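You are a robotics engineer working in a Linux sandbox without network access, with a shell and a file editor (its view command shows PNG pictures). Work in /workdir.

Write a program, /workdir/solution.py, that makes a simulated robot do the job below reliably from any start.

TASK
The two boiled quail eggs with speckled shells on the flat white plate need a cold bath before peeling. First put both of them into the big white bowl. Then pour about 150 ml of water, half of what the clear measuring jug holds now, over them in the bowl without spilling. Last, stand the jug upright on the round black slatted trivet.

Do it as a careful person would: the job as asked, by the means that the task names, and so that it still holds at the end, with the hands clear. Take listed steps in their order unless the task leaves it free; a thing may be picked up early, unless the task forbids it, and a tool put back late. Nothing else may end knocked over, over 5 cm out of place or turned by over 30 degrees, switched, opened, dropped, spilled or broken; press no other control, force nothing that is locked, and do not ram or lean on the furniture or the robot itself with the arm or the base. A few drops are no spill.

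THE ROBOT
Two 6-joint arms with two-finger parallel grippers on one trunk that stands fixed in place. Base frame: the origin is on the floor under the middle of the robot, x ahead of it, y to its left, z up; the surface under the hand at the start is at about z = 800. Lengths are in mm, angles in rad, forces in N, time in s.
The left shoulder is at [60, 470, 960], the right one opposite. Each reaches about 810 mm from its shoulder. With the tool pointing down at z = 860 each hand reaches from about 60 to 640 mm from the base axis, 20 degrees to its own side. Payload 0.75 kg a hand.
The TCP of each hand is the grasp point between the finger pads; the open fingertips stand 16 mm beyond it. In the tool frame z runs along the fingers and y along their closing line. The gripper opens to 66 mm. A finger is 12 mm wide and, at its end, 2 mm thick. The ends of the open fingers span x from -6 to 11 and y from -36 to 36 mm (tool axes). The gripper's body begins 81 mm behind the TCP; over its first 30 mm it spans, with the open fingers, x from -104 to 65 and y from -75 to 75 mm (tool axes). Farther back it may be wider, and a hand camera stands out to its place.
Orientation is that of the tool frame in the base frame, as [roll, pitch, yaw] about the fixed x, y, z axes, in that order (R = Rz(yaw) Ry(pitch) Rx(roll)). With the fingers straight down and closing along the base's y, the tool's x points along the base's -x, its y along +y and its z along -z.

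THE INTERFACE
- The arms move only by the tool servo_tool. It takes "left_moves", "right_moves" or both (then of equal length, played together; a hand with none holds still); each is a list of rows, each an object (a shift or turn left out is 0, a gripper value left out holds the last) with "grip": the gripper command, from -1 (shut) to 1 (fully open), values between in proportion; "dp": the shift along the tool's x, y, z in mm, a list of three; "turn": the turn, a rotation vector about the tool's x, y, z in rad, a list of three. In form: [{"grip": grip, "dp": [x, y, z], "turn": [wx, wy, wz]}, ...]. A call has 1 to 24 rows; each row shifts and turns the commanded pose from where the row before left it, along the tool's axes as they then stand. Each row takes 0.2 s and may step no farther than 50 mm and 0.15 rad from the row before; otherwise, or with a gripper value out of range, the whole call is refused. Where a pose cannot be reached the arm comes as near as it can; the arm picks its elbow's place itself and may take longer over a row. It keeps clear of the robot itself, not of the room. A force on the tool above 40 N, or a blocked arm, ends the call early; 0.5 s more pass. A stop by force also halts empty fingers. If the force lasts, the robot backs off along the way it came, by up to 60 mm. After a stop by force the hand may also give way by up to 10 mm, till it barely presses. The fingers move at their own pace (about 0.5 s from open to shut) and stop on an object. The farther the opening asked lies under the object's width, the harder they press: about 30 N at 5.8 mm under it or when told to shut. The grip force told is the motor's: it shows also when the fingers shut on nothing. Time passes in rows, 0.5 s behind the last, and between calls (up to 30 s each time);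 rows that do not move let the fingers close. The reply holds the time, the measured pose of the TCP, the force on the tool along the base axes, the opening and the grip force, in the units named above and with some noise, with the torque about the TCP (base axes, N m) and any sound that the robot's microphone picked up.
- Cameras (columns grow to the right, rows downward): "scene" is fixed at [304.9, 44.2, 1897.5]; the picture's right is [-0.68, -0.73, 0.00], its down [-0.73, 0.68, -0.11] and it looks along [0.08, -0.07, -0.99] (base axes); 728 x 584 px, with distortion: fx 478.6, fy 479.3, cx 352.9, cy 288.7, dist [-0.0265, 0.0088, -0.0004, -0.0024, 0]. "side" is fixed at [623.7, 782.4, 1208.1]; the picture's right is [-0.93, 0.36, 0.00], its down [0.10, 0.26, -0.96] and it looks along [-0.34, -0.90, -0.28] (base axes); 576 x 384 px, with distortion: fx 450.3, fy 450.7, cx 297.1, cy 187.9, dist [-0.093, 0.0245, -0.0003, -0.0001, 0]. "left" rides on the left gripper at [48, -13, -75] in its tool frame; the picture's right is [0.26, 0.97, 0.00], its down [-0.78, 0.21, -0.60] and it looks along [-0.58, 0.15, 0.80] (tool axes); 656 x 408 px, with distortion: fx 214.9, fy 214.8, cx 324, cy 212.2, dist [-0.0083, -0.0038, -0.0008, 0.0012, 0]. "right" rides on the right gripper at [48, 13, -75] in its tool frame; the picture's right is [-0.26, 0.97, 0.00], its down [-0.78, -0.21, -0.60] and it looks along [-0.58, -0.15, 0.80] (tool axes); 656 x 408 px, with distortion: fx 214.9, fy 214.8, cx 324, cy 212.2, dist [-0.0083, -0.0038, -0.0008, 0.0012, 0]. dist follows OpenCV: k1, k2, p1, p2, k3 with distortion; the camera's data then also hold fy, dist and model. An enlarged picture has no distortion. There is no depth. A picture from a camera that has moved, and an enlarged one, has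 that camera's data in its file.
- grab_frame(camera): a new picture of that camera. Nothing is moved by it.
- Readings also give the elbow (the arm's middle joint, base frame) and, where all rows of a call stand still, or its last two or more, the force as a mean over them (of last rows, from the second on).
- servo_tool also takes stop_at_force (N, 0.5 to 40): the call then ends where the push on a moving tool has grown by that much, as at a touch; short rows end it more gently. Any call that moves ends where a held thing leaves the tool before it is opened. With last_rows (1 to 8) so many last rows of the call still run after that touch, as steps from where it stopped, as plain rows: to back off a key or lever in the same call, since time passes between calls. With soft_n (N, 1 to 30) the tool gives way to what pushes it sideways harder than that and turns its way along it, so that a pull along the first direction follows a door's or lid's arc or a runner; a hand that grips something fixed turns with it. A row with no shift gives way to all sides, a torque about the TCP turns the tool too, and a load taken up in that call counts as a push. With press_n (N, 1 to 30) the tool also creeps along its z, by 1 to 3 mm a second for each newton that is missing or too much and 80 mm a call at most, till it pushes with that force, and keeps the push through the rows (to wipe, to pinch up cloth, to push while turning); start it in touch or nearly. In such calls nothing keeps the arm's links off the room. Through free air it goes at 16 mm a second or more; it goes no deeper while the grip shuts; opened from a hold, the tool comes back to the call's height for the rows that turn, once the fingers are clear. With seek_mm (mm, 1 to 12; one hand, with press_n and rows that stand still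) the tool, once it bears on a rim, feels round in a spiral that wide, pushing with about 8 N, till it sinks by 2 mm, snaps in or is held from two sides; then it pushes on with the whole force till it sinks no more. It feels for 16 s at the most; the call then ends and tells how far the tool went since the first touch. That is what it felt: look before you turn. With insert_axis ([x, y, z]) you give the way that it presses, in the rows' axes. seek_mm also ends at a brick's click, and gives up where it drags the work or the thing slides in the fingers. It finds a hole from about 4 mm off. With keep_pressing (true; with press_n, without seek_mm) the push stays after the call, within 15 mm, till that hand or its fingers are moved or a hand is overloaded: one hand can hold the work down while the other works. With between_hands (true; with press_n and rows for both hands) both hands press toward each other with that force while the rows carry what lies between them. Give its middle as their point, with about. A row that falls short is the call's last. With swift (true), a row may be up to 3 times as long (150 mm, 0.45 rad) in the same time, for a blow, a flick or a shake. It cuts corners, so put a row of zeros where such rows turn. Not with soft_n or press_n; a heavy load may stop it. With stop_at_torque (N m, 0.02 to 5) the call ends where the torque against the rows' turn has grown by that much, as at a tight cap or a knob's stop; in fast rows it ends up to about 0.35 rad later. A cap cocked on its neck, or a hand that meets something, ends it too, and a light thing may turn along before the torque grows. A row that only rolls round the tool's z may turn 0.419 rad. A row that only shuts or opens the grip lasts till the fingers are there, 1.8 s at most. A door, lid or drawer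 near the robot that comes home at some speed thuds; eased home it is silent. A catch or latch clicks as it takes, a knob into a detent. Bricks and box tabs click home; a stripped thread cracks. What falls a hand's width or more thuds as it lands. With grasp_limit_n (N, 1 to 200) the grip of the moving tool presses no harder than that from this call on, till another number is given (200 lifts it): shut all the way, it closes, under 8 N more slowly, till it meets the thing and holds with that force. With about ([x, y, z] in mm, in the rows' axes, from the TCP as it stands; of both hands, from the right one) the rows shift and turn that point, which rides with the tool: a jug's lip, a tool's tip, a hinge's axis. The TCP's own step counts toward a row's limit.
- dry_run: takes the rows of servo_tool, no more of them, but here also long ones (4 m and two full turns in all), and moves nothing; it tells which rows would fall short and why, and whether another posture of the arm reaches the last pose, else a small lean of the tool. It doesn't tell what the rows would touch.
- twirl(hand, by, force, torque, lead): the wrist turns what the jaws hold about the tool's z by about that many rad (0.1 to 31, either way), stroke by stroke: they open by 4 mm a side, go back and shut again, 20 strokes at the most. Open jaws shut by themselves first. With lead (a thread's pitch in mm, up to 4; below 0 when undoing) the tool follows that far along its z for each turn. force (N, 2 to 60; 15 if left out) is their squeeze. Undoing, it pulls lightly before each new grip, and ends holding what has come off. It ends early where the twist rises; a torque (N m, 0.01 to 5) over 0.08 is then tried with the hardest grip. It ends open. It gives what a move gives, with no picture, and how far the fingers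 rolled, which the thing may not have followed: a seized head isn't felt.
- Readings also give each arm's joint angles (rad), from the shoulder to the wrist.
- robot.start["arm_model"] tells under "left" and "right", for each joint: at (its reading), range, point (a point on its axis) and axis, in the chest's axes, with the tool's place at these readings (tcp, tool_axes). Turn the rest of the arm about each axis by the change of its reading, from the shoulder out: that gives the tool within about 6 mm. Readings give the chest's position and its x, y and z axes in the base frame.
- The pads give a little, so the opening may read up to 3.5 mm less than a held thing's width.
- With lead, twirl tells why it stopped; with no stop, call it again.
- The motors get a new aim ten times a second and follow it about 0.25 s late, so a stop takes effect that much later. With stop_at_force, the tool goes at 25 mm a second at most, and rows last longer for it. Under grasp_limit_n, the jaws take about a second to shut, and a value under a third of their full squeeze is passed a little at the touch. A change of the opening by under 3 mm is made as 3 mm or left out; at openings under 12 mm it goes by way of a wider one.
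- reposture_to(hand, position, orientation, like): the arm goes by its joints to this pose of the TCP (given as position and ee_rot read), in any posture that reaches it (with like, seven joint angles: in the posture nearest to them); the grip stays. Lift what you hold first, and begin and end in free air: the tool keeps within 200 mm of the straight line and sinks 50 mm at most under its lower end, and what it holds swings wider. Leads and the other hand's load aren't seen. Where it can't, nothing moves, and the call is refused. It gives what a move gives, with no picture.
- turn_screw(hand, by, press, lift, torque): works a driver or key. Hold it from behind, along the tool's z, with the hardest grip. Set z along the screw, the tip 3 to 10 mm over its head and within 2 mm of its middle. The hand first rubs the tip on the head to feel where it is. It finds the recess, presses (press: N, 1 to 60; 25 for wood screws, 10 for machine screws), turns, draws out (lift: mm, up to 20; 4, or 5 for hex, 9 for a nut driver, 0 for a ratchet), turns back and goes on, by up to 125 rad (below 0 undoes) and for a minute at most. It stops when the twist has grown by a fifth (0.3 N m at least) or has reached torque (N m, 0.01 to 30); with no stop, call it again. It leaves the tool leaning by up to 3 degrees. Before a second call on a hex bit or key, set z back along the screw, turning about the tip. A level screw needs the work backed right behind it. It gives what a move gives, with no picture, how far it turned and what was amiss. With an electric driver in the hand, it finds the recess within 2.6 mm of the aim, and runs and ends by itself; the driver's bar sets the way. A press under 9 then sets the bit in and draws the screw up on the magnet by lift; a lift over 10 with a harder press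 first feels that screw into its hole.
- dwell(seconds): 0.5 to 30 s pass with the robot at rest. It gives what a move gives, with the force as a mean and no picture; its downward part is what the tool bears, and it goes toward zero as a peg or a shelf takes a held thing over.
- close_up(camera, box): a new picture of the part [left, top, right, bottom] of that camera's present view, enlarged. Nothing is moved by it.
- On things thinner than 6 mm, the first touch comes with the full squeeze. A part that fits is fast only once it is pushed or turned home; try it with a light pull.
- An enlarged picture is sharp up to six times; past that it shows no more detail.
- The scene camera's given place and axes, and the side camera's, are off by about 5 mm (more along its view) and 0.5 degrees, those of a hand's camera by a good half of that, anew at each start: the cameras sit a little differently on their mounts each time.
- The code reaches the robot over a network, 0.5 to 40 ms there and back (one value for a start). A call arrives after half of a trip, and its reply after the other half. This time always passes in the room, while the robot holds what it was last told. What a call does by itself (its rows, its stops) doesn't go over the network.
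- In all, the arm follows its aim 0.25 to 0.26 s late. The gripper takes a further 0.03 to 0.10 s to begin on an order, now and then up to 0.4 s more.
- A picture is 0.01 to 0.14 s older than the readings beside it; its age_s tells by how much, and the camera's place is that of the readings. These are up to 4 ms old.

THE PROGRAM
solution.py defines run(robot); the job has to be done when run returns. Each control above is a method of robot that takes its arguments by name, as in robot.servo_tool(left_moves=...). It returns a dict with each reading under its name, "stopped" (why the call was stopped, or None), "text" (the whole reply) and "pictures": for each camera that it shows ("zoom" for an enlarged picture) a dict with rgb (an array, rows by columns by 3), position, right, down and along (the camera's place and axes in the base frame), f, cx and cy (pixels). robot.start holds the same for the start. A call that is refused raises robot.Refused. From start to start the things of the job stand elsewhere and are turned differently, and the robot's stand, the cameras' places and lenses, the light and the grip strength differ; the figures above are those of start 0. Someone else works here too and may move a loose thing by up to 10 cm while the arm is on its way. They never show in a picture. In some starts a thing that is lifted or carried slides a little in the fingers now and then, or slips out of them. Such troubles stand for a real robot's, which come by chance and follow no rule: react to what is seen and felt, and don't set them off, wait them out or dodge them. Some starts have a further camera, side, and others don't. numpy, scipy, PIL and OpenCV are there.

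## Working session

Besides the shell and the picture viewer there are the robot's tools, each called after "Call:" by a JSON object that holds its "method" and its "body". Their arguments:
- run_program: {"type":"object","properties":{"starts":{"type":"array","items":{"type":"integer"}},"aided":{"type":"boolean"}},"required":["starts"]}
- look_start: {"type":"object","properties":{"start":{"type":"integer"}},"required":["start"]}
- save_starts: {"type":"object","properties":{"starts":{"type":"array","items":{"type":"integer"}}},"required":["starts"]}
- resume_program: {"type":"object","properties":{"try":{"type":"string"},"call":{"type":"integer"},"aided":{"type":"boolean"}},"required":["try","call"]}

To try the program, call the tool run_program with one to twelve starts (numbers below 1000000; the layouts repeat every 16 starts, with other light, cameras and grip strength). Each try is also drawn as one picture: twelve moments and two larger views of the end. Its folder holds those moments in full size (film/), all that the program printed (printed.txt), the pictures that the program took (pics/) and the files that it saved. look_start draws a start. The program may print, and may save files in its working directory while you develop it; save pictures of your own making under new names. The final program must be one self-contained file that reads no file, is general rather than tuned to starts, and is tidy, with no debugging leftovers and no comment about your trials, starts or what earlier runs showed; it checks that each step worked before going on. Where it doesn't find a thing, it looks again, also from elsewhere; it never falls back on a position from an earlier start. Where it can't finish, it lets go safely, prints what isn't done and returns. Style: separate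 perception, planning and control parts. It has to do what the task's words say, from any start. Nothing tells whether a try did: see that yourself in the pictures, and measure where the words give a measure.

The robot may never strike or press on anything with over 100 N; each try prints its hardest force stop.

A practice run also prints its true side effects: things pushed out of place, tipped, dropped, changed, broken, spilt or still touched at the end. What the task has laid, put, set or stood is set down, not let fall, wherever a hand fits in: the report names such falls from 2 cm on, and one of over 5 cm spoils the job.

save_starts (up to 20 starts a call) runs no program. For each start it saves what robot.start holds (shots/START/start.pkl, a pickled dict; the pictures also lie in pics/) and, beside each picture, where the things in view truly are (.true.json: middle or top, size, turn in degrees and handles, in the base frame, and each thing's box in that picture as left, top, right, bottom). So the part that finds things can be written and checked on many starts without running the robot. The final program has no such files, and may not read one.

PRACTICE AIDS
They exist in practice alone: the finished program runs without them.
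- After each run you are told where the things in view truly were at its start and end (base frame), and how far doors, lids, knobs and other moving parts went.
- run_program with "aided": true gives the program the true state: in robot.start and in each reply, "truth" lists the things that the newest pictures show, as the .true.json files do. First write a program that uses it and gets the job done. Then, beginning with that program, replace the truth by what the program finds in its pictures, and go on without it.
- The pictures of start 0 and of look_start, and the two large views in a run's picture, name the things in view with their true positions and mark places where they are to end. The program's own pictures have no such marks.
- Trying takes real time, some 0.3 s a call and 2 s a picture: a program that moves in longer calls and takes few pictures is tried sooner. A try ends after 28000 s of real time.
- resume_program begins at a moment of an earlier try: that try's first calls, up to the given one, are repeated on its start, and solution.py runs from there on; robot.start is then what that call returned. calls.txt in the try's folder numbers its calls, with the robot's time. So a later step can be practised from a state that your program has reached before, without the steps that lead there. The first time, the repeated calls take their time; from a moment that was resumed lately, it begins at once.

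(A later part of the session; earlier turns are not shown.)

```bash
cd /workdir/dev; cat src/30_planning.py
```

```text
# ---------------------------------------------------------------------------------------------
# Planning
# ---------------------------------------------------------------------------------------------

def wrist_of(poses):
    return poses[..., :3, 3] - HAND_LENGTH * poses[..., :3, 2]


def joints_for(hand, poses):
    """Joint angles for each pose, elbow up and wrist bent forward; out of reach the arm is straight."""
    wrist = wrist_of(poses) - SHOULDERS[hand]
    reach = np.linalg.norm(wrist, axis=-1)

    def corner(a, b, opposite):
        return np.arccos(np.clip((a * a + b * b - opposite * opposite) / (2 * a * b), -1, 1))

    waist = bearing(wrist)
    shoulder = np.arccos(wrist[..., 2] / reach) - corner(UPPER_ARM, reach, FOREARM) - ELBOW_BEND
    elbow = np.pi - corner(UPPER_ARM, FOREARM, reach) + ELBOW_BEND
    forearm = rot('z', waist) @ rot('y', shoulder + elbow - np.pi / 2)
    m = np.swapaxes(forearm, -1, -2) @ poses[..., :3, :3] @ rot('y', -np.pi / 2)
    return np.stack([waist, shoulder, elbow, np.arctan2(m[..., 1, 0], -m[..., 2, 0]),
                     np.arccos(np.clip(m[..., 0, 0], -1, 1)), np.arctan2(m[..., 0, 1], m[..., 0, 2])], -1)


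def within_reach(hand, frame):
    """The pose, drawn toward the shoulder if the arm is too short for it."""
    wrist = wrist_of(frame) - SHOULDERS[hand]
    return shifted(frame, wrist * min(0.0, 599 / np.linalg.norm(wrist) - 1))


def elbow_for(hand, joints):
    lean = joints[..., 1:2] + ELBOW_BEND
    return SHOULDERS[hand] + UPPER_ARM * (np.sin(lean) * direction(joints[..., 0]) + np.cos(lean) * UP)


def pose_for(hand, joints):
    forearm = rot('z', joints[0]) @ rot('y', joints[1] + joints[2] - np.pi / 2)
    axes = forearm @ rot('x', joints[3]) @ rot('y', joints[4]) @ rot('x', joints[5]) @ rot('y', np.pi / 2)
    return pose(elbow_for(hand, joints) + FOREARM * forearm[:, 0] + HAND_LENGTH * axes[:, 2], axes)


def arm_balls(hand, poses):
    """Centres and radii of balls that cover the wrist, the forearm and the upper arm."""
    wrist, elbow = wrist_of(poses), elbow_for(hand, joints_for(hand, poses))
    chains = [(poses[:, :3, 3] - 125 * poses[:, :3, 2], wrist, 3), (wrist, elbow, 7), (elbow, SHOULDERS[hand], 6)]
    centres = np.stack([a + t * (b - a) for a, b, n in chains for t in np.arange(n) / n], 1)
    return centres, np.full(centres.shape[1], 34.0)


def hand_points(hand, opening):
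    """Points on the gripper's surface in the tool frame."""
    side = 1 if hand == 'right' else -1
    grid = itertools.product
    rail = [*grid((-20, 0, 20), np.linspace(-75, 75, 9), [-81]), *grid((-32, 32), np.linspace(-75, 75, 9), (-92, -104))]
    camera = [(x, 13 * side + y, z) for (x, z), y in grid([(44, -84), (58, -71), (66, -84), (52, -96)], (-12, 12))]
    mount = [(x, y, z) for (x, z), y in grid([(-97, -100), (-104, -124), (-78, -108), (-58, -116), (-64, -142)], (-22, 0, 22))]
    return np.vstack([finger_points(opening, -1), finger_points(opening, 1), rail, camera, mount])


def jug_points():
    """Points on the jug's surface in its own frame."""
    rings = [circle(h * UP, np.interp(h, [0, JUG_HEIGHT], [JUG_BASE_RADIUS, JUG_RADIUS]), 16)
             for h in np.linspace(0, JUG_HEIGHT, 6)]
    handle = list(itertools.product([-HANDLE_RADIUS - 5], (-11, 11), (35, 60, 85, 110, 130)))
    return np.vstack([*rings, handle, LIP])


def post(radius, top):
    return [(0, top), (radius, top), (radius + 1, COUNTER)]


def obstacles(world, with_jug=True):
    """The round things that stand about, each as its axis and its profile."""
    things = [(world.bowl, BOWL_PROFILE), (world.plate, PLATE_PROFILE)]
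    things += [(cup, post(CUP_RADIUS + 1, CUP_RIM + 2)) for cup in world.cups]
    if with_jug and world.jug is not None:
        things.append((world.jug[:3, 3], post(JUG_RADIUS + SPOUT_LENGTH, world.jug[2, 3] + JUG_HEIGHT)))
        things.append((world.jug[:3, 3] - 82 * world.jug[:3, 0], post(22, world.jug[2, 3] + JUG_HEIGHT - 8)))
    return [thing for thing in things if thing[0] is not None]


def gap_to(points, things):
    """For each point, the distance to the nearest of the things; below zero inside one."""
    gap = np.full(points.shape[:-1], np.inf)
    for axis, profile in things:
        corners = np.array(profile, float)
        radius = span(points, axis)
        near = (radius < corners[-1, 0] + 80) & (points[..., 2] < corners[:, 1].max() + 80)
        flat = np.stack([radius[near], points[..., 2][near]], -1)[:, None]
        start, edge = corners[:-1], np.diff(corners, axis=0)
        along = np.clip(((flat - start) * edge).sum(-1) / (edge * edge).sum(-1), 0, 1)
        distance = np.linalg.norm(flat - start - along[..., None] * edge, axis=-1).min(-1)
        inside = flat[:, 0, 1] < np.interp(flat[:, 0, 0], *corners.T, right=-np.inf)
        gap[near] = np.minimum(gap[near], np.where(inside, -distance, distance))
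    return gap


def clearance(hand, poses, carried, things):
    """The least distance of the arm, and of points `carried` in its tool frame, from the things and the robot."""
    points = transform(poses, carried)
    balls, radii = arm_balls(hand, poses)
    stand = np.maximum(points[..., 0] - STAND_FRONT, points[..., 2] - STAND_TOP)
    bases = [(shoulder, post(85, 1010)) for shoulder in SHOULDERS.values()]
    bases.append((park_pose('left' if hand == 'right' else 'right')[:3, 3], post(125, 1400)))
    upper_arm = np.linalg.norm(points[:, :, None] - balls[:, None, -6:], axis=-1) - 45
    return min(gap_to(points, things + bases).min(), (gap_to(balls, things) - radii).min(), stand.min(), upper_arm.min())


def strain(hand, poses):
    """0 for a way on which the arm is at ease, more near its limits, infinite past them."""
    poses = np.asarray(poses)
    joints = joints_for(hand, poses)
    reach = np.linalg.norm(wrist_of(poses) - SHOULDERS[hand], axis=-1)
    margins = [(592 - reach.max()) / 40, (1.17 - joints[:, 1].max()) / 0.1, (2.95 - joints[:, 2].max()) / 0.25,
               (joints[:, 4].min() - 0.2) / 0.3, (2.12 - joints[:, 4].max()) / 0.15,
               (2.95 - abs(joints[:, [3, 5]]).max()) / 0.3, (2.4 - abs(joints[:, 0]).max()) / 0.3]
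    if len(poses) > 1 and abs(np.diff(joints, axis=0)).max() > 1.5:
        return np.inf
    return sum(shortfall(margin) for margin in margins)


def shortfall(margin):
    return np.inf if margin < 0 else (1 - min(margin, 1)) ** 2


def way_cost(hand, poses, carried, things, least=6.0):
    cost = strain(hand, poses)
    if np.isfinite(cost):
        cost += 2 * shortfall((clearance(hand, np.asarray(poses), carried, things) - least) / 22)
    return cost


def cheapest(options):
    """The (cost, choice) pairs that can be done, the best first."""
    return sorted((option for option in options if np.isfinite(option[0])), key=lambda option: option[0])


def park_pose(hand):
    """Folded back over the robot's stand, out of the overhead camera's way."""
    waist = 1.66 if hand == 'right' else -1.66
    return pose(at_height(SHOULDERS[hand] + 290 * direction(waist), 1130), pointing_down(waist))


def lookout_poses(hand):
    """Poses from which a hand's camera overlooks its side of the counter."""
    headings = np.array([0.3, 0.75, 1.2]) * (1 if hand == 'right' else -1)
    return [pose(at_height(SHOULDERS[hand] + 380 * direction(heading), 1100), pointing_down(heading, 0.1)) for heading in headings]


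def joint_way(hand, start, goal, carried, things):
    """Poses of an even move of all joints, arched upward as far as the things below need; or None."""
    first, last = joints_for(hand, np.array([start, goal]))
    least = min(25, clearance(hand, np.array([start, goal]), carried, things) - 1)
    count = int(max(abs(last - first) / (0.07, 0.07, 0.07, 0.12, 0.1, 0.12))) + 3
    for arch in (0.0, 0.15, 0.3, 0.5):
        poses = [pose_for(hand, first + t * (last - first) - np.sin(np.pi * t) * arch * np.eye(6)[1])
                 for t in np.linspace(0, 1, count)[1:]]
        if clearance(hand, np.array(poses), carried, things) >= least:
            return poses
    return None


EGG_IN_TOOL = np.array([2.0, 0.0, 8.5])
EGG_OPENING, EGG_RELEASE, EGG_SQUEEZE = 44.0, 38.0, 5.0
EGG_CARRY_HEIGHT = 950.0


def egg_pose(centre, heading, pitch):
    axes = pointing_down(heading, pitch)
    return pose(centre - axes @ EGG_IN_TOOL, axes)


def over(frame, height):
    return shifted(frame, (height - frame[2, 3]) * UP)


def look_from(hand, low, rim):
    """The pose above `low` from which the hand's camera takes in a dish's rim."""
    return within_reach(hand, over(low, max(EGG_CARRY_HEIGHT, rim[2] + 115)))


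def egg_way_cost(world, hand, low, opening, others):
    """Cost of going straight down to a pose at which the fingertips are just above what an egg lies on."""
    high = over(low, EGG_CARRY_HEIGHT)
    poses, points = np.array([high, *line(high, low, 40)]), hand_points(hand, opening)
    tips = points[:, 2] > -1
    cost = way_cost(hand, poses, points[~tips], obstacles(world), least=7)
    gap = gap_to(transform(low, points[tips]), obstacles(world)).min()
    nearest = gap_to(transform(low, points), [(egg.centre, post(16, egg.centre[2] + 12)) for egg in others]).min()
    return cost + 2 * shortfall((gap + 6) / 10) + 2 * shortfall((nearest + 3) / 14)


def egg_pick_options(world, hand, egg):
    """Ways to pinch an egg across its width, as (heading, pitch)."""
    others = [other for other in world.eggs if other is not egg]
    options = []
    for flip, skew, pitch in itertools.product((0, np.pi), (0, -0.3, 0.3, -0.6, 0.6), (0, -0.25, 0.25, 0.5)):
        heading = egg.yaw + flip + skew
        cost = egg_way_cost(world, hand, egg_pose(egg.centre, heading, pitch), EGG_OPENING, others)
        options.append((cost + 3 * skew ** 2 + 2 * abs(pitch), (heading, pitch)))
    return cheapest(options)


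def egg_place_options(world, hand):
    """Poses at which a held egg lies on the bowl's floor, beside the middle and clear of an egg already there."""
    others = [egg for egg in world.eggs if world.in_bowl(egg)]
    middle = at_height(world.bowl, BOWL_FLOOR + EGG_WIDTH / 2)
    outward = bearing(middle - SHOULDERS[hand])
    options = []
    for side, turn, pitch in itertools.product(angles(8), (0, -0.5, 0.5), (0, 0.25, 0.45, 0.6)):
        spot = middle + 23 * direction(outward + side)
        low = egg_pose(spot, outward + turn, pitch)
        room = min((span(spot, egg.centre) for egg in others), default=np.inf)
        cost = egg_way_cost(world, hand, low, EGG_RELEASE, others) + 2 * shortfall((room - 28) / 16)
        options.append((cost + 0.3 * abs(turn) + pitch + 0.2 * abs(np.cos(side)), low))
    return cheapest(options)


def plan_egg(world):
    """The hand, the egg and the (heading, pitch) of the easiest next move to the bowl; or None."""
    options = []
    for hand in SHOULDERS:
        places = egg_place_options(world, hand)
        for egg in world.eggs:
            if places and not world.in_bowl(egg):
                options += [(places[0][0] + cost, (hand, egg, pick)) for cost, pick in egg_pick_options(world, hand, egg)[:1]]
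    return cheapest(options)[0][1] if options else None


@dataclass(frozen=True)
class HandleGrasp:
    """A pinch across the thickness of the jug's handle, from one side and slantwise from above."""
    hand: str
    side: int
    pitch: float
    skew: float = 0.0
    flip: bool = True

    OPENING = 38.0

    def in_jug(self, sag=0.0):
        """The tool's pose in the jug's frame, when the jug has sagged by `sag` toward its spout."""
        axes = pointing_down(self.side * np.pi / 2 + self.skew, self.pitch) @ rot('z', np.pi * self.flip)
        return pose(np.array([-HANDLE_RADIUS, 0, PINCH_HEIGHT]) - 2 * axes[:, 2], rot('y', -sag) @ axes)

    def approach(self, jug):
        """The poses above the jug, at the start of the last stretch, and at the pinch."""
        pinch = jug @ self.in_jug()
        ready = shifted(pinch, -62 * pinch[:3, 2])
        return [shifted(ready, (50 if self.flip else 90) * UP), ready, pinch]

    def viewpoint(self, world):
        """Where to look at the jug from; a camera under the fingers needs a little more distance, if there is room."""
        above = self.approach(world.jug)[0]
        away = 55 * UP - 70 * direction(bearing(above[:3, 2]))
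        for share in () if self.flip else (1.0, 0.6):
            way = line(above, shifted(above, share * away))
            if way_cost(self.hand, way, hand_points(self.hand, self.OPENING), obstacles(world)) < 1.5:
                return way[-1]
        return above

    def price(self):
        return abs(self.pitch - 0.93) * 3 + abs(self.skew) * 6

    def load(self, sag):
        """Points of the gripper and of the jug in it, in the tool frame."""
        return np.vstack([hand_points(self.hand, HANDLE_THICKNESS), transform(np.linalg.inv(self.in_jug(sag)), jug_points())])


SAG = 0.09
CARRY_HEIGHT = 935.0
DRY_TILT, STEEPEST_TILT, POURED_PER_RAD = 0.9, 1.36, 1000.0
HANDLE_GRASPS = [HandleGrasp(*choice) for choice in
                 itertools.product(SHOULDERS, (-1, 1), (0.87, 0.96, 1.08), (0.0, -0.12, 0.12), (False, True))]


def pouring_pose(target, heading, tilt):
    """The jug's pose at a tilt, with its lip just short of the target and its wall clear of the bowl's rim."""
    slope = tilt + 0.14
    height = BOWL_RIM + 36 * np.cos(tilt) ** 0.5 + min(146 * np.cos(slope), 100 / np.tan(slope))
    axes = rot('z', heading) @ rot('y', tilt)
    return pose(at_height(target - 20 * direction(heading), height) - axes @ LIP, axes)


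def swing(hand, start, goal, long_way=False):
    """Poses that carry a jug upright from `start` to `goal`; it rises early and sinks late."""
    shoulder = SHOULDERS[hand]
    a, b = wrist_of(start) - shoulder, wrist_of(goal) - shoulder
    waist = wrap(bearing(b) - bearing(a))
    change = goal[:3, :3] @ start[:3, :3].T
    spin = wrap(bearing(change[:, 0]) - waist)
    spin = waist + spin - long_way * np.sign(spin) * 2 * np.pi
    rest = rotation_vector(start[:3, :3].T @ rot('z', -spin) @ goal[:3, :3])
    count = int(max(np.linalg.norm(b - a) / 25, abs(spin) / 0.12)) + 2
    poses = []
    for t in np.linspace(0, 1, count):
        axes = rot('z', t * spin) @ start[:3, :3] @ rotation(t * rest)
        rise = t ** 4 if b[2] < a[2] else 1 - (1 - t) ** 4
        radius = (1 - t) * np.hypot(*a[:2]) + t * np.hypot(*b[:2])
        wrist = shoulder + radius * direction(bearing(a) + t * waist) + (a[2] + rise * (b[2] - a[2])) * UP
        poses.append(pose(wrist + HAND_LENGTH * axes[:, 2], axes))
    return poses


def carry_way(world, grasp, start, goal):
    """The better way round for a held jug, as (cost, poses)."""
    things, load = obstacles(world, with_jug=False), grasp.load(SAG)
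    for long_way in (False, True):
        poses = swing(grasp.hand, start, goal, long_way)
        cost = way_cost(grasp.hand, poses, load, things, least=10)
        if np.isfinite(cost):
            return 0.3 * cost + 0.01 * len(poses), poses
    return np.inf, None


def lifted(grasp, jug, height=CARRY_HEIGHT):
    return shifted(jug, (height - jug[2, 3]) * UP) @ grasp.in_jug(SAG)


def rest_cost(world, grasp, jug, height, taking):
    """Cost of taking the jug from a pose, or leaving it there, by way of a height straight above it."""
    above, ready, pinch = grasp.approach(jug)
    away = above if taking else shifted(ready, 40 * UP)
    empty = [away, *line(away, ready, 45), *line(ready, pinch, 20)]
    loaded = [pinch, *line(pinch, lifted(grasp, jug, height), 45)]
    if not np.isfinite(strain(grasp.hand, empty + loaded)):
        return np.inf
    things = obstacles(world, with_jug=False)
    return max(way_cost(grasp.hand, empty, hand_points(grasp.hand, grasp.OPENING), things),
               way_cost(grasp.hand, loaded, grasp.load(0), things))


def pour_options(world, grasp, eye):
    """Headings from which the jug can be tipped over the bowl while the water stays in view of `eye`."""
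    things, load, held = obstacles(world, with_jug=False), grasp.load(SAG), grasp.in_jug(SAG)
    shore = circle(at_height(world.bowl, BOWL_FLOOR + 15), 70, 24)
    options = []
    for heading in angles(24):
        poses = np.array([pouring_pose(world.bowl, heading, tilt) @ held for tilt in np.linspace(0, 1.35, 10)])
        cost = way_cost(grasp.hand, poses, load, things, least=8)
        if np.isfinite(cost):
            balls, radii = arm_balls(grasp.hand, poses[-2:-1])
            gripper = transform(poses[-2], hand_points(grasp.hand, HANDLE_THICKNESS))
            seen = in_sight(eye, shore, np.vstack([balls[0], gripper]), np.r_[radii, np.full(len(gripper), 14.0)])
            options.append((cost + 3 * shortfall((seen.mean() - 0.35) / 0.55), heading))
    return cheapest(options)


def in_sight(eye, points, centres, radii):
    """Which of the points are not hidden from the eye by any of the balls."""
    rays = points - eye
    rays /= np.linalg.norm(rays, axis=-1, keepdims=True)
    return (np.linalg.norm(np.cross((centres - eye)[None], rays[:, None]), axis=-1) > radii).all(1)


def trivet_options(world, grasp):
    """Poses on the trivet at which the jug can be left, each with the height to come in at."""
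    inward = direction(bearing(SHOULDERS[grasp.hand] - world.trivet))
    options = []
    for yaw, offset in itertools.product(angles(36), (0.0, 16.0)):
        jug = pose(world.trivet + offset * inward, rot('z', yaw))
        if np.isfinite(strain(grasp.hand, [jug @ grasp.in_jug()])):
            for height, price in ((CARRY_HEIGHT, 0.0), (TRIVET_TOP + 55, 0.1)):
                options.append((rest_cost(world, grasp, jug, height, False) + price + offset / 25, (jug, height)))
    return cheapest(options)


@dataclass
class Leg:
    """One spell of holding the jug: how it is held, the heading to pour at (or None) and where it is left."""
    grasp: HandleGrasp
    heading: float
    rest: np.ndarray
    height: float


class JugPlanner:
    """Finds the way to pour and to bring the jug to the trivet.

    Where no one grasp serves for all of it, the jug is turned and stood down in its own place for a new grasp.
    Each search gives (cost, leg).
    """
    NONE, STOP_PRICE = (np.inf, None), 2.2

    def __init__(self, world, eye):
        self.world = world
        self.stops = [pose(world.jug[:3, 3], rot('z', yaw)) for yaw in angles(24)]
        self.pours = cache(lambda grasp: pour_options(world, grasp, eye)[:8])
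        self.trivet_rests = cache(lambda grasp: trivet_options(world, grasp))
        self.after_stop = cache(lambda stop, pour: self.take(self.stops[stop], pour, self.to_trivet)[0])

    def plan(self, pour):
        """The next leg for a jug that stands."""
        return self.with_stop_if_need_be(self.take(self.world.jug, pour, self.to_trivet),
                                         lambda bound: self.take(self.world.jug, pour, self.to_stop, bound))

    def plan_on(self, grasp, start, pour):
        """The rest of the leg for a jug that is held."""
        return self.with_stop_if_need_be(self.to_trivet(grasp, start, pour, np.inf),
                                         lambda bound: self.to_stop(grasp, start, pour, bound))

    def with_stop_if_need_be(self, direct, search):
        return direct if direct[0] < self.STOP_PRICE + 1 else min(direct, search(direct[0]), key=lambda found: found[0])

    def take(self, jug, pour, onward, bound=np.inf):
        best = self.NONE
        for cost, grasp in cheapest((rest_cost(self.world, grasp, jug, CARRY_HEIGHT, True) + grasp.price(), grasp)
                                    for grasp in HANDLE_GRASPS):
            if cost >= bound - 0.3:
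                break
            more, leg = onward(grasp, lifted(grasp, jug), pour, bound - cost)
            if cost + more < bound:
                best, bound = (cost + more, leg), cost + more
        return best

    def to_trivet(self, grasp, start, pour, bound):
        return self.route(grasp, start, pour, self.trivet_rests(grasp), bound)

    def to_stop(self, grasp, start, pour, bound):
        best = self.NONE
        costs = cheapest((rest_cost(self.world, grasp, stop, CARRY_HEIGHT, False) + self.STOP_PRICE, index)
                         for index, stop in enumerate(self.stops))
        for now in (True, False) if pour else (False,):
            if not now or self.pours(grasp):
                rests = cheapest((cost + self.after_stop(index, pour and not now), (self.stops[index], CARRY_HEIGHT))
                                 for cost, index in costs if cost < bound - 0.5)
                best = min(best, self.route(grasp, start, now, rests, bound), key=lambda found: found[0])
                bound = min(bound, best[0])
        return best

    def route(self, grasp, start, pour, rests, bound):
        """The best way under `bound` from the tool pose `start`, by a pour if asked, to one of the rests."""
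        best = self.NONE
        if not rests or rests[0][0] >= bound:
            return best
        for cost, heading in self.pours(grasp) if pour else [(0.0, None)]:
            via = start
            if pour and cost + rests[0][0] < bound:
                via = pouring_pose(self.world.bowl, heading, 0.0) @ grasp.in_jug(SAG)
                cost += carry_way(self.world, grasp, start, via)[0]
            for price, (rest, height) in rests[:30]:
                if cost + price >= bound - 0.2:
                    break
                total = cost + price + carry_way(self.world, grasp, via, lifted(grasp, rest, height))[0]
                if total < bound:
                    best, bound = (total, Leg(grasp, heading, rest, height)), total
        return best
```

```bash
cd /workdir/dev; cat src/40_control.py; cat dbg.py mk.py ed.py v.py
```

```text
# ---------------------------------------------------------------------------------------------
# Control
# ---------------------------------------------------------------------------------------------

class Trouble(Exception):
    """A step did not go as planned; the robot has to look again before it goes on."""


class Camera:
    """Takes pictures and finds the things of the job in them."""

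    def __init__(self, robot, name, put_right=lambda view: view):
        self.robot, self.name, self.put_right = robot, name, put_right
        self.view = View(robot.start['pictures'][name])

    def look(self):
        self.view = self.put_right(View(self.robot.grab_frame(camera=self.name)['pictures'][self.name]))
        return self.view

    def zoom(self, centre, radius):
        box = self.view.box_around(circle(centre, radius, 16))
        return self.put_right(View(self.robot.close_up(camera=self.name, box=box)['pictures']['zoom']))

    def trivet(self):
        found = (fit_trivet(self.zoom(guess, 125), guess) for guess in trivet_guesses(self.view))
        return next((trivet for trivet in found if trivet is not None), None)

    def jug(self, trivet):
        for guess in jug_guesses(self.view):
            if trivet is not None and span(guess, trivet) < TRIVET_RADIUS:
                guess = level_with(self.view, guess, TRIVET_TOP + JUG_HEIGHT)
            jug = fit_jug(self.zoom(guess, 115), guess)
            if jug is not None:
                return jug
        return None

    def eggs(self, world):
        """The eggs in the bowl, on the plate and, if some are still missing, on the counter nearby."""
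        eggs = []
        for dish, floor, radius in ((world.bowl, BOWL_FLOOR, 70), (world.plate, PLATE_FLOOR, 88)):
            if dish is not None:
                middle = at_height(dish, floor + EGG_WIDTH / 2)
                eggs += find_eggs(self.zoom(middle, 110), middle, radius)
        if len(eggs) < EGG_COUNT and world.plate is not None:
            for guess in loose_egg_guesses(self.view, world.plate):
                if gap_to(guess[None], obstacles(world))[0] > -25:
                    eggs += find_eggs(self.zoom(guess, 80), guess, 25)[:1]
        return eggs[:EGG_COUNT]

    def fill_in(self, world, with_eggs):
        """Adds to the world what it still lacks and a new picture shows; tells whether it is complete."""
        view = self.look()
        if world.bowl is None:
            world.bowl = find_white_disc(view, BOWL_RADIUS, BOWL_RIM)
        if world.plate is None:
            world.plate = find_white_disc(view, PLATE_RADIUS, PLATE_RIM)
        if world.trivet is None:
            world.trivet = self.trivet()
        if world.jug is None:
            world.jug = self.jug(world.trivet)
        if not world.cups:
            world.cups = [cup for cup in find_cups(view) if world.jug is None or span(cup, world.jug[:3, 3]) > 80]
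        if with_eggs and len(world.eggs) < EGG_COUNT:
            world.eggs += [egg for egg in self.eggs(world) if all(span(egg.centre, known.centre) > 22 for known in world.eggs)]
        return world.is_laid_out() and (not with_eggs or len(world.eggs) >= EGG_COUNT)


class Arm:
    """One arm. Goals are true poses; `error` (from the hand's camera) and `lag` (from the readings) turn them into commands."""

    def __init__(self, robot, hand):
        self.robot, self.hand = robot, hand
        self.camera = Camera(robot, hand, self.put_right)
        self.note(robot.start)
        self.command = self.reading
        self.error, self.lag = np.zeros(6), np.zeros(6)

    def note(self, reply):
        axes = Rotation.from_euler('xyz', reply[self.hand + '_ee_rot']).as_matrix()
        self.reading = pose(reply[self.hand + '_position'], axes)
        self.opening = reply[self.hand + '_grip_width']

    @property
    def pose(self):
        """Where the tool is believed to be."""
        return plus(self.reading, self.error)

    @property
    def tcp(self):
        return self.pose[:3, 3]

    def put_right(self, view):
        """A picture of the hand's camera with the fingers blanked out, and from where the hand is believed to be."""
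        for side in (-1, 1):
            view.hide(transform(self.reading, finger_points(self.opening, side)[:-4]))
        view.move(self.pose @ np.linalg.inv(self.reading))
        return view

    def correct(self, motion):
        """Takes over an error that the hand's last picture has shown."""
        self.error = difference(motion @ self.pose, self.reading)
        self.camera.view.move(motion)

    def sight_dish(self, centre, radius):
        """Corrects the hand by a look at a dish; tells whether the dish was there."""
        motion = sight_dish(self.camera.look(), self.tcp, centre, radius)
        if motion is not None:
            self.correct(motion)
        return motion is not None

    def send(self, rows, **options):
        reply = self.robot.servo_tool(**{self.hand + '_moves': rows}, **options)
        self.note(reply)
        if reply['stopped'] or 'out of reach' in reply['text']:
            self.command, self.lag = self.reading, np.zeros(6)
            raise Trouble(f'the {self.hand} arm: {reply["stopped"] or "a pose was out of reach"}')

    def follow(self, goals, step=40.0, turn=0.13):
        """Moves through the poses, at most `step` and `turn` a row."""
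        commands = [self.command]
        for goal in goals:
            commands += line(commands[-1], within_reach(self.hand, plus(plus(goal, -self.error), self.lag)), step, turn)
        moves = [np.linalg.inv(a) @ b for a, b in zip(commands, commands[1:])]
        rows = [{'dp': move[:3, 3].tolist(), 'turn': rotation_vector(move[:3, :3]).tolist()} for move in moves]
        for first in range(0, len(rows), 24):
            self.send(rows[first:first + 24])
        self.command = commands[-1]

    def miss(self, goal):
        return difference(goal, self.pose)

    def take_up(self, goal, gain=0.8):
        """Adds to later commands what the soft joints have left the tool short of the goal."""
        limit = np.array([22, 22, 26, 0.09, 0.09, 0.09])
        self.lag = np.clip(self.lag + gain * self.miss(goal), -limit, limit)

    def reach(self, goal, step=15.0, stages=1, tries=1):
        """Goes straight to the goal in stages, making up for the lag after each, and tries again while it is off."""
        length = np.linalg.norm(goal[:3, 3] - self.tcp)
        for stage in line(self.pose, goal, length / stages + 1e-3, np.inf)[:-1] + tries * [goal]:
            self.follow([stage], step, 0.07)
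            off = np.linalg.norm(self.miss(stage)[:3])
            self.take_up(stage)
            if stage is goal and off < 2.5:
                break

    def rise(self, goal, step=20.0):
        """Goes up; the lag then lies the other way than on the way down."""
        self.lag = np.array([0, 0, 8.0, 0, 0, 0])
        self.reach(goal, step)

    def travel(self, goal, world):
        """Takes the empty hand through free air to a pose."""
        if self.tcp[2] < EGG_CARRY_HEIGHT - 20:
            self.rise(over(self.pose, EGG_CARRY_HEIGHT))
        self.error, self.lag = np.zeros(6), np.zeros(6)
        way = joint_way(self.hand, self.command, goal, hand_points(self.hand, FULL_OPENING), obstacles(world))
        if way is None:
            raise Trouble(f'the {self.hand} arm has no free way')
        self.follow(way, 48, 0.145)

    def open_to(self, opening):
        self.send([{'grip': 2 * opening / FULL_OPENING - 1}])

    def close(self, force):
        self.send([{'grip': -1.0}], grasp_limit_n=force)
        self.wait(0.5)

    def wait(self, seconds):
        self.note(self.robot.dwell(seconds=seconds))

    def holds_egg(self):
        return 18 < self.opening < 36

    def holds_handle(self):
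        return 5 < self.opening < 17


class Job:
    """Looks, takes the next step, and looks again, until all is done."""

    def __init__(self, robot):
        self.arms = {hand: Arm(robot, hand) for hand in SHOULDERS}
        self.overhead = Camera(robot, 'scene')
        self.world = World()
        self.content = jug_content(USUAL_LEVEL)
        self.poured = 0.0

    @property
    def wanted(self):
        """Midway between the amount that the task names and half of what the jug was seen to hold."""
        return (PORTION + np.clip(self.content / 2, 0.85 * PORTION, 1.15 * PORTION)) / 2

    def eggs_are_in(self):
        return self.poured > 0 or sum(map(self.world.in_bowl, self.world.eggs)) >= EGG_COUNT

    def needs_water(self):
        return self.poured < self.wanted - 15

    def jug_is_on_trivet(self):
        world = self.world
        return world.jug is not None and world.trivet is not None and span(world.jug[:3, 3], world.trivet) < 32

    def undone(self):
        steps = {'the eggs are not both in the bowl': self.world.bowl is None or not self.eggs_are_in(),
                 'the water is not poured': self.needs_water(),
                 'the jug is not on the trivet': not self.jug_is_on_trivet()}
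        return [step for step, is_open in steps.items() if is_open]

    def do(self):
        for _ in range(16):
            try:
                self.survey()
                if not self.undone():
                    break
                self.move_jug() if self.eggs_are_in() else self.move_egg()
            except Trouble as trouble:
                print(f'Looking again, because {trouble}.')
        with suppress(Trouble):
            self.park()

    # Looking

    def park(self):
        for arm in self.arms.values():
            if np.linalg.norm(arm.reading[:3, 3] - park_pose(arm.hand)[:3, 3]) > 30:
                arm.travel(park_pose(arm.hand), self.world)

    def vantage_points(self, world):
        """The overhead camera, twice, and then each hand's camera from above the counter."""
        yield from 2 * [self.overhead]
        for arm in self.arms.values():
            arm.open_to(FULL_OPENING)
            for lookout in lookout_poses(arm.hand):
                arm.travel(lookout, world)
                if world.dish_near(arm.tcp):
                    arm.sight_dish(*world.dish_near(arm.tcp))
                yield arm.camera
            self.park()

    def survey(self):
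        """Finds everything anew, with the hands out of the way."""
        self.park()
        world = World()
        for camera in self.vantage_points(world):
            if camera.fill_in(world, with_eggs=not self.poured):
                break
        self.world = world
        self.park()
        if not world.is_laid_out():
            raise Trouble('not everything could be found')
        if self.poured:
            self.measure_water()

    def measure_water(self):
        water = water_in_bowl(self.overhead.zoom(self.world.bowl, 135), self.world.bowl)
        if water is None:
            raise Trouble('the bowl is not to be seen where it was')
        self.poured = water or self.poured

    def follow_up(self):
        """Sees from overhead whether the bowl or the trivet has been moved, while a hand is busy."""
        world, view = self.world, self.overhead.look()
        bowl = find_white_disc(view, BOWL_RADIUS, BOWL_RIM, near=world.bowl)
        trivet = fit_trivet(self.overhead.zoom(world.trivet, 210), world.trivet, 120)
        moved = False
        if bowl is not None and span(bowl, world.bowl) > 8:
            world.bowl, world.eggs, moved = bowl, [Egg(egg.centre + bowl - world.bowl, egg.yaw) for egg in world.eggs], True
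        if trivet is not None and span(trivet, world.trivet) > 8:
            world.trivet, moved = trivet, True
        return moved

    # The eggs

    def move_egg(self):
        plan = plan_egg(self.world)
        if plan is None:
            raise Trouble('no egg that is left can be found and reached')
        hand, egg, (heading, pitch) = plan
        arm = self.arms[hand]
        origin = self.pick_egg(arm, egg, heading, pitch)
        for _ in range(3):
            try:
                return self.put_egg_in_bowl(arm)
            except Trouble as trouble:
                if not arm.holds_egg():
                    raise
                print(f'Looking again, because {trouble}.')
                self.carry_egg(arm, over(origin, EGG_CARRY_HEIGHT))
                self.follow_up()
        self.lay_egg(arm, origin)

    def egg_seen(self, view, egg, within):
        eggs = [found for found in find_eggs(view, egg.centre, 45) if span(found.centre, egg.centre) < within]
        if not eggs:
            raise Trouble('the egg is no longer where it was')
        return min(eggs, key=lambda found: span(found.centre, egg.centre))

    def pick_egg(self, arm, egg, heading, pitch):
        """Lifts an egg and gives the pose at which it was taken."""
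        centre, radius = self.world.dish_near(egg.centre)
        arm.open_to(EGG_OPENING)
        arm.travel(look_from(arm.hand, egg_pose(nearer_to(egg.centre, centre, 50), heading, pitch), centre), self.world)
        if not arm.sight_dish(centre, radius):
            raise Trouble('the dish is not under the hand')
        if span(egg.centre, centre) > 80:
            arm.reach(over(egg_pose(egg.centre, heading, pitch), EGG_CARRY_HEIGHT), 30)
            arm.camera.look()
        egg = self.egg_seen(arm.camera.view, egg, 22)
        try:
            arm.reach(shifted(egg_pose(egg.centre, heading, pitch), 42 * UP), stages=2)
            low = egg_pose(self.egg_seen(arm.camera.look(), egg, 15).centre, heading, pitch)
            arm.reach(shifted(low, 24 * UP), 8, tries=2)
            arm.reach(low, 6, stages=2)
            arm.close(EGG_SQUEEZE)
        finally:
            arm.rise(over(arm.pose, EGG_CARRY_HEIGHT))
        if not arm.holds_egg():
            raise Trouble('the egg is not in the fingers')
        return low

    def carry_egg(self, arm, goal):
        if arm.tcp[2] < EGG_CARRY_HEIGHT - 20:
            arm.rise(over(arm.pose, EGG_CARRY_HEIGHT))
        way = joint_way(arm.hand, arm.pose, goal, hand_points(arm.hand, EGG_WIDTH), obstacles(self.world))
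        if way is None:
            raise Trouble('there is no free way for the egg')
        arm.follow(way, 25)
        if not arm.holds_egg():
            raise Trouble('the egg has slipped out')

    def put_egg_in_bowl(self, arm):
        places = egg_place_options(self.world, arm.hand)
        if not places:
            raise Trouble('the bowl is out of reach')
        low = places[0][1]
        self.carry_egg(arm, look_from(arm.hand, low, self.world.bowl))
        if not arm.sight_dish(self.world.bowl, BOWL_RADIUS):
            raise Trouble('the bowl is not under the hand')
        self.lay_egg(arm, low)

    def lay_egg(self, arm, low):
        arm.reach(shifted(low, 2 * UP), 12, stages=4)
        arm.open_to(EGG_RELEASE)
        arm.rise(over(low, EGG_CARRY_HEIGHT))

    # The jug

    def move_jug(self):
        """Takes the jug, pours if the plan says so, and stands it down again."""
        world, eye = self.world, self.overhead.view.eye
        leg = JugPlanner(world, eye).plan(self.needs_water())[1]
        if leg is None:
            raise Trouble('the jug cannot be reached or brought to its place')
        arm, grasp = self.arms[leg.grasp.hand], leg.grasp
        self.take_jug(arm, grasp)
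        for _ in range(4):
            try:
                if leg.heading is not None:
                    self.pour(arm, grasp, leg.heading)
                return self.stand_jug(arm, leg)
            except Trouble as trouble:
                if not arm.holds_handle():
                    raise
                print(f'Looking again, because {trouble}.')
                self.hold_upright(arm, grasp)
                self.follow_up()
                leg = JugPlanner(world, eye).plan_on(grasp, arm.pose, self.needs_water())[1]
                if leg is None:
                    break
        self.stand_jug(arm, Leg(grasp, None, world.jug, CARRY_HEIGHT))

    def see_jug(self, arm, afresh):
        level = level_for(self.content - self.poured)
        found = sight_jug(arm.camera.look(), arm.tcp, self.world.jug, level, afresh)
        if found is None:
            raise Trouble('the jug is not to be seen where it was')
        arm.correct(found[0])
        if not (afresh or self.poured):
            self.content = jug_content(found[1])

    def take_jug(self, arm, grasp):
        jug = self.world.jug
        above, ready, pinch = grasp.approach(jug)
        arm.open_to(grasp.OPENING)
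        arm.travel(grasp.viewpoint(self.world), self.world)
        self.see_jug(arm, afresh=True)
        arm.reach(above, 25)
        try:
            arm.reach(ready, 20, tries=2)
            self.see_jug(arm, afresh=False)
            arm.reach(pinch, 8, stages=3, tries=2)
            arm.close(200)
            if not arm.holds_handle():
                raise Trouble('the handle is not in the fingers')
        except Trouble:
            self.let_go(arm, grasp, jug)
            raise
        arm.lag = np.array([0, 0, 12.0, 0, 0, 0])
        arm.reach(lifted(grasp, jug, jug[2, 3] + 35), 6)
        arm.reach(lifted(grasp, jug), 15)

    def let_go(self, arm, grasp, jug):
        ready = grasp.approach(jug)[1]
        arm.open_to(grasp.OPENING)
        arm.lag = np.array([0, 0, 6.0, 0, 0, 0])
        arm.reach(ready, 10, stages=2)
        arm.reach(shifted(ready, 50 * UP), 25)

    def hold_upright(self, arm, grasp):
        jug = arm.pose @ np.linalg.inv(grasp.in_jug(SAG))
        arm.rise(lifted(grasp, pose(jug[:3, 3], rot('z', bearing(jug[:3, 0])))), 12)

    def carry_jug(self, arm, grasp, goal):
        way = carry_way(self.world, grasp, arm.pose, goal)[1] or swing(arm.hand, arm.pose, goal)
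        arm.follow(eased(way, 16, 0.07))
        arm.take_up(goal)
        if not arm.holds_handle():
            raise Trouble('the jug has slipped out')

    def pour(self, arm, grasp, heading):
        """Tips the jug by small steps until the bowl shows the wanted amount."""
        def tipped(start, end):
            tilts = np.linspace(start, end, int(abs(end - start) / 0.05) + 2)[1:]
            return [pouring_pose(self.world.bowl, heading, tilt) @ grasp.in_jug(SAG) for tilt in tilts]

        self.carry_jug(arm, grasp, tipped(0, 0)[-1])
        self.measure_water()
        tilt, step = 0.0, DRY_TILT / 3
        try:
            while self.poured < self.wanted - 5:
                if tilt > STEEPEST_TILT:
                    raise Trouble('the bowl does not fill')
                way = tipped(tilt, tilt + step)
                tilt += step
                arm.follow(way)
                if tilt < DRY_TILT + 0.001:
                    arm.take_up(way[-1])
                if tilt > DRY_TILT - 0.001:
                    arm.wait(1.5)
                    self.measure_water()
                    step = np.clip(0.5 * (self.wanted - self.poured) / POURED_PER_RAD, 0.004, 0.03)
        finally:
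            arm.lag[2] += 6
            arm.follow(tipped(tilt, 0))
        arm.take_up(tipped(0, 0)[-1])

    def stand_jug(self, arm, leg):
        """Carries the jug to its rest and lowers it until the hand no longer follows."""
        grasp, rest = leg.grasp, leg.rest
        if self.follow_up():
            raise Trouble('something has been moved')
        self.carry_jug(arm, grasp, lifted(grasp, rest, leg.height))
        if self.follow_up():
            raise Trouble('something has been moved')
        arm.reach(lifted(grasp, rest, rest[2, 3] + 30), 12, stages=2, tries=2)
        for height in np.arange(24, -36, -4):
            goal = lifted(grasp, rest, rest[2, 3] + height)
            arm.follow([goal], 2)
            if arm.miss(goal)[2] < -8:
                break
        else:
            raise Trouble('the jug has found nothing to stand on')
        self.let_go(arm, grasp, arm.pose @ np.linalg.inv(grasp.in_jug(SAG)))


def run(robot):
    job = Job(robot)
    job.do()
    print('Not done: ' + '; '.join(job.undone()) if job.undone() else f'Done, with about {job.poured:.0f} ml in the bowl.')
import pickle, traceback, time as _time
np.set_printoptions(precision=2, suppress=True, linewidth=200)
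LOG = []; LINES = []
_print = print
def say(*a):
    LINES.append(f'[{sum(not n.startswith("mark") for n, _, _ in LOG) - 1}] ' + ' '.join(str(x) for x in a))
def print(*a):
    _print(*a); say('PRINT', *a)
class Spy:
    def __init__(s, robot):
        s._r = robot; s.start = robot.start; s.Refused = robot.Refused; s.n = 0
        LOG.append(('start', {}, robot.start))
    def __getattr__(s, name):
        f = getattr(s._r, name)
        def call(**kw):
            r = f(**kw); s.n += 1
            LOG.append((name, kw, r))
            if r.get('stopped'): say('   STOP', r['stopped'])
            for l in r.get('text', '').split('\n'):
                if any(k in l for k in ('short', 'sound', 'out of reach')): say('   TEXT', l[:200])
            return r
        return call
def plain(v):
    if hasattr(v, '__dataclass_fields__'): return {a: plain(b) for a, b in vars(v).items()}
    if isinstance(v, list): return [plain(x) for x in v]
    return v
def mark(tag, **kw): LOG.append(('mark:' + tag, {k: plain(v) for k, v in kw.items()}, {}))
def dump():
    pickle.dump(LOG, open('log.pkl', 'wb')); open('trace.txt', 'w').write('\n'.join(LINES) + '\n')
def true(name):
    return [t for t in LOG[[i for i, x in enumerate(LOG) if not x[0].startswith('mark')][-1]][2].get('truth', []) if name in t['name']]
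def traced(cls, name, after=None, before=None):
    f = getattr(cls, name)
    def g(self, *a, **k):
        if before: before(self, *a, **k)
        r = f(self, *a, **k)
        if after: after(self, r, *a, **k)
        return r
    setattr(cls, name, g)
def e6(v): return f'{v[:3].round(1)} {np.degrees(v[3:]).round(1)}'
def legs(found):
    c, l = found
    if l is None: return 'NONE'
    return f'{c:.2f} {l.grasp} pour {None if l.heading is None else round(np.degrees(l.heading))} rest {l.rest[:3, 3].round()} {np.degrees(bearing(l.rest[:3, 0])):.0f} h {l.height}'
def jugs(arm):
    t = true('jug'); g = getattr(arm, 'grasp', None)
    if not t or g is None or not arm.holds_handle(): return ''
    j = arm.pose @ np.linalg.inv(g.in_jug(SAG)); t = t[0]
    return f'| jug off {(np.array(t["centre"]) - transform(j, np.array([-15, 0, 72.]))[0]).round()} tilt true {t.get("tilt")} bel {np.degrees(np.arccos(j[2, 2])):.1f} dyaw {np.degrees(wrap(np.radians(t["yaw"]) + np.pi - bearing(j[:3, 0]))):.0f}'
traced(Arm, 'correct', lambda s, r, *a: say('  error', s.hand, e6(s.error), 'at', s.tcp.round()))
traced(Arm, 'reach', lambda s, r, goal, *a, **k: say('  reach', goal[:3, 3].round(), 'miss', e6(s.miss(goal)), 'lag', s.lag[:3].round(), 'w', s.opening))
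traced(Arm, 'close', lambda s, r, *a: say('  closed', s.opening))
traced(Arm, 'sight_dish', lambda s, r, c, rad: mark('dish', centre=c, radius=rad, ok=r, hand=s.hand))
traced(Job, 'egg_seen', lambda s, r, view, egg, within: say('  egg shift', (r.centre-egg.centre).round(1), round(np.degrees(wrap(2*(r.yaw-egg.yaw))/2))))
traced(Job, 'survey', lambda s, r: (mark('survey', world=s.world), say('SURVEY bowl', s.world.bowl.round(), 'plate', s.world.plate.round(), 'trivet', s.world.trivet.round(), 'jug', s.world.jug[:3, 3].round(), round(np.degrees(bearing(s.world.jug[:3, 0]))), 'eggs', [e.centre[:2].round() for e in s.world.eggs], 'cups', len(s.world.cups))))
traced(Job, 'pick_egg', before=lambda s, arm, egg, h, p: say('PICK', arm.hand, egg.centre.round(), round(h, 2), p))
traced(Job, 'take_jug', before=lambda s, arm, g: setattr(arm, 'grasp', g))
traced(Job, 'see_jug', lambda s, r, arm, afresh: say('  content', round(s.content)), lambda s, arm, afresh: mark('jug', world=s.world, afresh=afresh, error=arm.error, hand=arm.hand))
traced(Job, 'measure_water', lambda s, r: say('  water', round(s.poured), *[jugs(a) for a in s.arms.values()]), lambda s: mark('water', bowl=s.world.bowl))
traced(Job, 'follow_up', lambda s, r: say('  follow_up', r, *[jugs(a) for a in s.arms.values()]), lambda s: mark('follow', world=s.world))
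traced(Job, 'let_go', before=lambda s, arm, g, j: say('  let go at', j[:3, 3].round(), 'lag', arm.lag[:3].round(), jugs(arm)))
traced(JugPlanner, 'plan', lambda s, r, *a: say('PLAN', legs(r)))
traced(JugPlanner, 'plan_on', lambda s, r, *a: say('PLAN ON', legs(r)))
_run = run
def run(robot):
    try: _run(Spy(robot))
    except Exception:
        traceback.print_exc(); say(traceback.format_exc())
    dump()
import glob,types,sys
def source(): return ''.join(open(f).read() for f in sorted(glob.glob('/workdir/dev/src/*.py')))
def module():
    open('/workdir/dev/sol.py','w').write(source())
    import sol; return sol
if __name__=='__main__':
    s=source()
    for f in sys.argv[1:]: s+='\n\n'+open(f).read()
    open('/workdir/solution.py','w').write(s.rstrip()+'\n')
def sub(path, old, new):
    s=open(path).read(); assert s.count(old)==1,(path,old[:40],s.count(old)); open(path,'w').write(s.replace(old,new))
def between(path, a, b, new):
    s=open(path).read(); i=s.index(a); j=s.index(b,i) if b else len(s); open(path,'w').write(s[:i]+new+s[j:])
H,G,P,L,C=['/workdir/dev/src/'+f for f in ('00_head.py','10_geometry.py','20_perception.py','30_planning.py','40_control.py')]
from rp import *
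import sys
"v.py run cols W H n1 n2 ... : pictures by call number"
def calls(L): return [x for x in L if not x[0].startswith('mark')]
if __name__=='__main__':
    ims=[]
    cols,W,Hh=map(int,sys.argv[1:4])
    for a in sys.argv[4:]:
        if not a.isdigit(): C=calls(log(a)); run=a; continue
        p=list(C[int(a)][2]['pictures'].values())[0]; im=np.ascontiguousarray(p['rgb'][...,::-1]); cv2.putText(im,f'{run} {a}',(5,20),0,.6,(0,255,255),1); ims.append(im)
    mont(ims,'m.png',cols,W,Hh)
```

```bash
cd /workdir; ls; ls -d tries/* 2>/dev/null | tail -20; cat dev/rp.py dev/t4.py dev/j4.py dev/w1.py dev/tw.py dev/mont.py
```

```text
dev
pics
runs
shots
solution.py
start0
from tw import *
import cv2
from mont import mont
from scipy.spatial.transform import Rotation
np.set_printoptions(precision=2,suppress=True,linewidth=200)
def log(d): return pickle.load(open(f'/workdir/runs/{d}/log.pkl','rb'))
def frames(L):
    "yields (index, camera, picture, last readings, last mark)"
    last=None; mark=None
    for i,(n,kw,r) in enumerate(L):
        if n.startswith('mark'): mark=(n[5:],kw)
        if 'left_position' in r: last=r
        if n in('grab_frame','close_up'): yield i,n,kw['camera'],list(r['pictures'].values())[0],last,mark
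def reading(r,h): return S.pose(r[h+'_position'],Rotation.from_euler('xyz',r[h+'_ee_rot']).as_matrix())
def handview(p,r,h):
    v=S.View(p)
    for s in (-1,1): v.hide(S.transform(reading(r,h),S.finger_points(r[h+'_grip_width'],s)[:-4]))
    return v
def bgr(v,p=None,g=1):
    im=np.nan_to_num(v.rgb,nan=-1); 
    if p is not None: im=np.where(im<0,p['rgb']*.7+np.array([0,0,50]),im)
    return np.clip(255*(np.maximum(im[...,::-1],0)/255)**g,0,255).astype(np.uint8).copy()
def dots(im,v,P,c=(0,0,255),r=1):
    for q in v.project(P):
        if np.isfinite(q).all() and abs(q).max()<1e4: cv2.circle(im,tuple(q.round().astype(int)),r,c,-1)
def e6(v): return f'{v[:3].round(1)} {np.degrees(v[3:]).round(1)}'
from tw import *
import time,sys
for i in map(int,sys.argv[1:]):
    w,eye=world(i); t=time.time(); c,l=S.JugPlanner(w,eye).plan(True)
    print(i,show(c,l,w),round(time.time()-t,1),flush=True)
    if l is not None and l.rest[2,3]<810:
        w.jug=l.rest; t=time.time(); c,l=S.JugPlanner(w,eye).plan(l.heading is None); print('     then',show(c,l,w),round(time.time()-t,1))
from v import *
import sys
def jug_looks(run):
    L=log(run); last=None
    for i,(n,kw,r) in enumerate(L):
        if 'left_position' in r: last=r
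        if n=='mark:jug':
            h=kw['hand']; p=L[i+1][2]['pictures'][h]; rd=reading(last,h); v=handview(p,last,h); bel=S.plus(rd,kw['error']); v.move(bel@np.linalg.inv(rd))
            yield kw,p,v,rd,bel
if __name__=='__main__':
  orig=S.fit_curves; fits=[]
  def fc(*a,**k): f=orig(*a,**k); fits.append(f); return f
  S.fit_curves=fc
  ims=[]
  for run in sys.argv[1:]:
    for kw,p,v,rd,bel in jug_looks(run):
        jug=kw['world']['jug']; r=S.sight_jug(v,bel[:3,3],jug,44.5,kw['afresh']); f=max(fits,key=lambda f:f.hits.sum()); fits.clear()
        mo=S.hand_error(f.values,bel[:3,3])
        print(run,r is not None,e6(S.difference(mo@bel,rd)),f.values[6].round(1),f'view {f.in_view():.2f} all {f.matched():.2f} handle {f.matched(S.HANDLE_CURVES):.2f}',f.hits)
        v.move(mo); im=cv2.resize(bgr(S.View(p),g=.75),None,fx=2,fy=2,interpolation=cv2.INTER_CUBIC)
        for cu in S.jug_curves(jug,v.eye,f.values[6]):
            for q in v.project(cu): cv2.circle(im,tuple(np.clip(q*2+.5,-9,9999).round().astype(int)),1,(0,255,0),-1)
        ims.append(im[:520])
  mont(ims,'m.png',2,1000,400)
from rp import *
from sol import *
import json,glob
from PIL import Image
def load(f):
    p=json.load(open(f[:-4]+'.json')); p['rgb']=np.array(Image.open(f).convert('RGB')); return p
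ims=[];ims2=[]
for k,n in enumerate((33,41,47,55,61)):
    v=View(load(f'../runs/008_start15/pics/{n:03d}_zoom.png'))
    b=find_white_disc(v,BOWL_RADIUS,BOWL_RIM,near=np.array([370,10,0.]))
    fit=fit_curves(v,lambda x:[circle(b+x,BOWL_RADIUS)],['drop'],(0,0,0),(10,10,20),(5,3,2),1,.2); m=b+fit.values; print(b,fit.values,fit.matched)
    radii=np.arange(30,110,.25); z=np.interp(radii,[0,46,73,100,121],[807.5,807.5,824,854,898])
    P=m+radii[None,:,None]*direction(angles(180))[:,None]+(z-BOWL_RIM)[None,:,None]*UP
    c=sample(blur(v.cyan,1),v.project(P)); t=sample(blur(v.tone,1),v.project(P))
    print((np.median(c,0)[40:240:8]*1000).round())
    ims.append(cv2.applyColorMap(np.clip((c-np.median(c)+.03)/.15*255,0,255).astype(np.uint8),cv2.COLORMAP_JET)); ims2.append(cv2.applyColorMap(np.clip((t-4.6)/.9*255,0,255).astype(np.uint8),cv2.COLORMAP_JET))
mont(ims+ims2,'m.png',5,400,230)
import pickle,numpy as np,mk
S=mk.module()
TR=pickle.load(open('/workdir/dev/truth.pkl','rb'))
CUP={1:(530,-140),3:(580,-290),5:(530,-190),13:(530,-140)}
PL={3:(430,250),6:(380,100),10:(380,100)}
def world(i,yaw=None):
    T=TR[i]['T']; j=T['measuring jug'][0]; y=np.radians(j['yaw'] if yaw is None else yaw)
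    c=np.array(j['centre'])-15*S.direction(y)
    cup=T['cup of peas'][0]['centre'][:2] if 'cup of peas' in T else CUP[i]
    pl=T['side plate'][0]['centre'] if 'side plate' in T else PL[i]
    w=S.World(bowl=S.at_height(T['serving bowl'][0]['centre'],S.BOWL_RIM),plate=S.at_height(pl,S.PLATE_RIM),trivet=S.at_height(T['trivet'][0]['centre'],818),
      jug=S.pose(S.at_height(c,800),S.rot('z',y+np.pi)),cups=[S.at_height(cup,874),S.at_height(np.add(cup,[125,-45]),874)],
      eggs=[S.Egg(np.array(e['centre']),np.radians(e['yaw'])) for e in T.get('quail egg',[])])
    return w,TR[i]['eye']
def show(cost,leg,w):
    if leg is None: return 'NONE'
    g=leg.grasp
    return f"cost {cost:.2f} {g.hand} side {g.side} pitch {g.pitch} skew {g.skew} flip {g.flip} pour {None if leg.heading is None else round(np.degrees(leg.heading))} restyaw {np.degrees(S.bearing(leg.rest[:3,0])):.0f} off {S.span(leg.rest[:3,3],w.trivet):.0f} h {leg.height}"
import sys, cv2, numpy as np
def mont(files,out,cols=3,W=640,H=480):
    ims=[]
    for f in files:
        im=cv2.imread(f) if isinstance(f,str) else f
        s=min(W/im.shape[1],H/im.shape[0]); im=cv2.resize(im,None,fx=s,fy=s,interpolation=cv2.INTER_AREA if s<1 else cv2.INTER_CUBIC)
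        c=np.zeros((H,W,3),np.uint8); c[:im.shape[0],:im.shape[1]]=im
        if isinstance(f,str): cv2.putText(c,f.split('/')[-1],(5,15),0,0.5,(0,255,255),1)
        ims.append(c)
    while len(ims)%cols: ims.append(ims[0]*0)
    cv2.imwrite(out,np.vstack([np.hstack(ims[i:i+cols]) for i in range(0,len(ims),cols)]))
if __name__=='__main__':
    mont(sys.argv[5:],sys.argv[1],int(sys.argv[2]),int(sys.argv[3]),int(sys.argv[4]))
```

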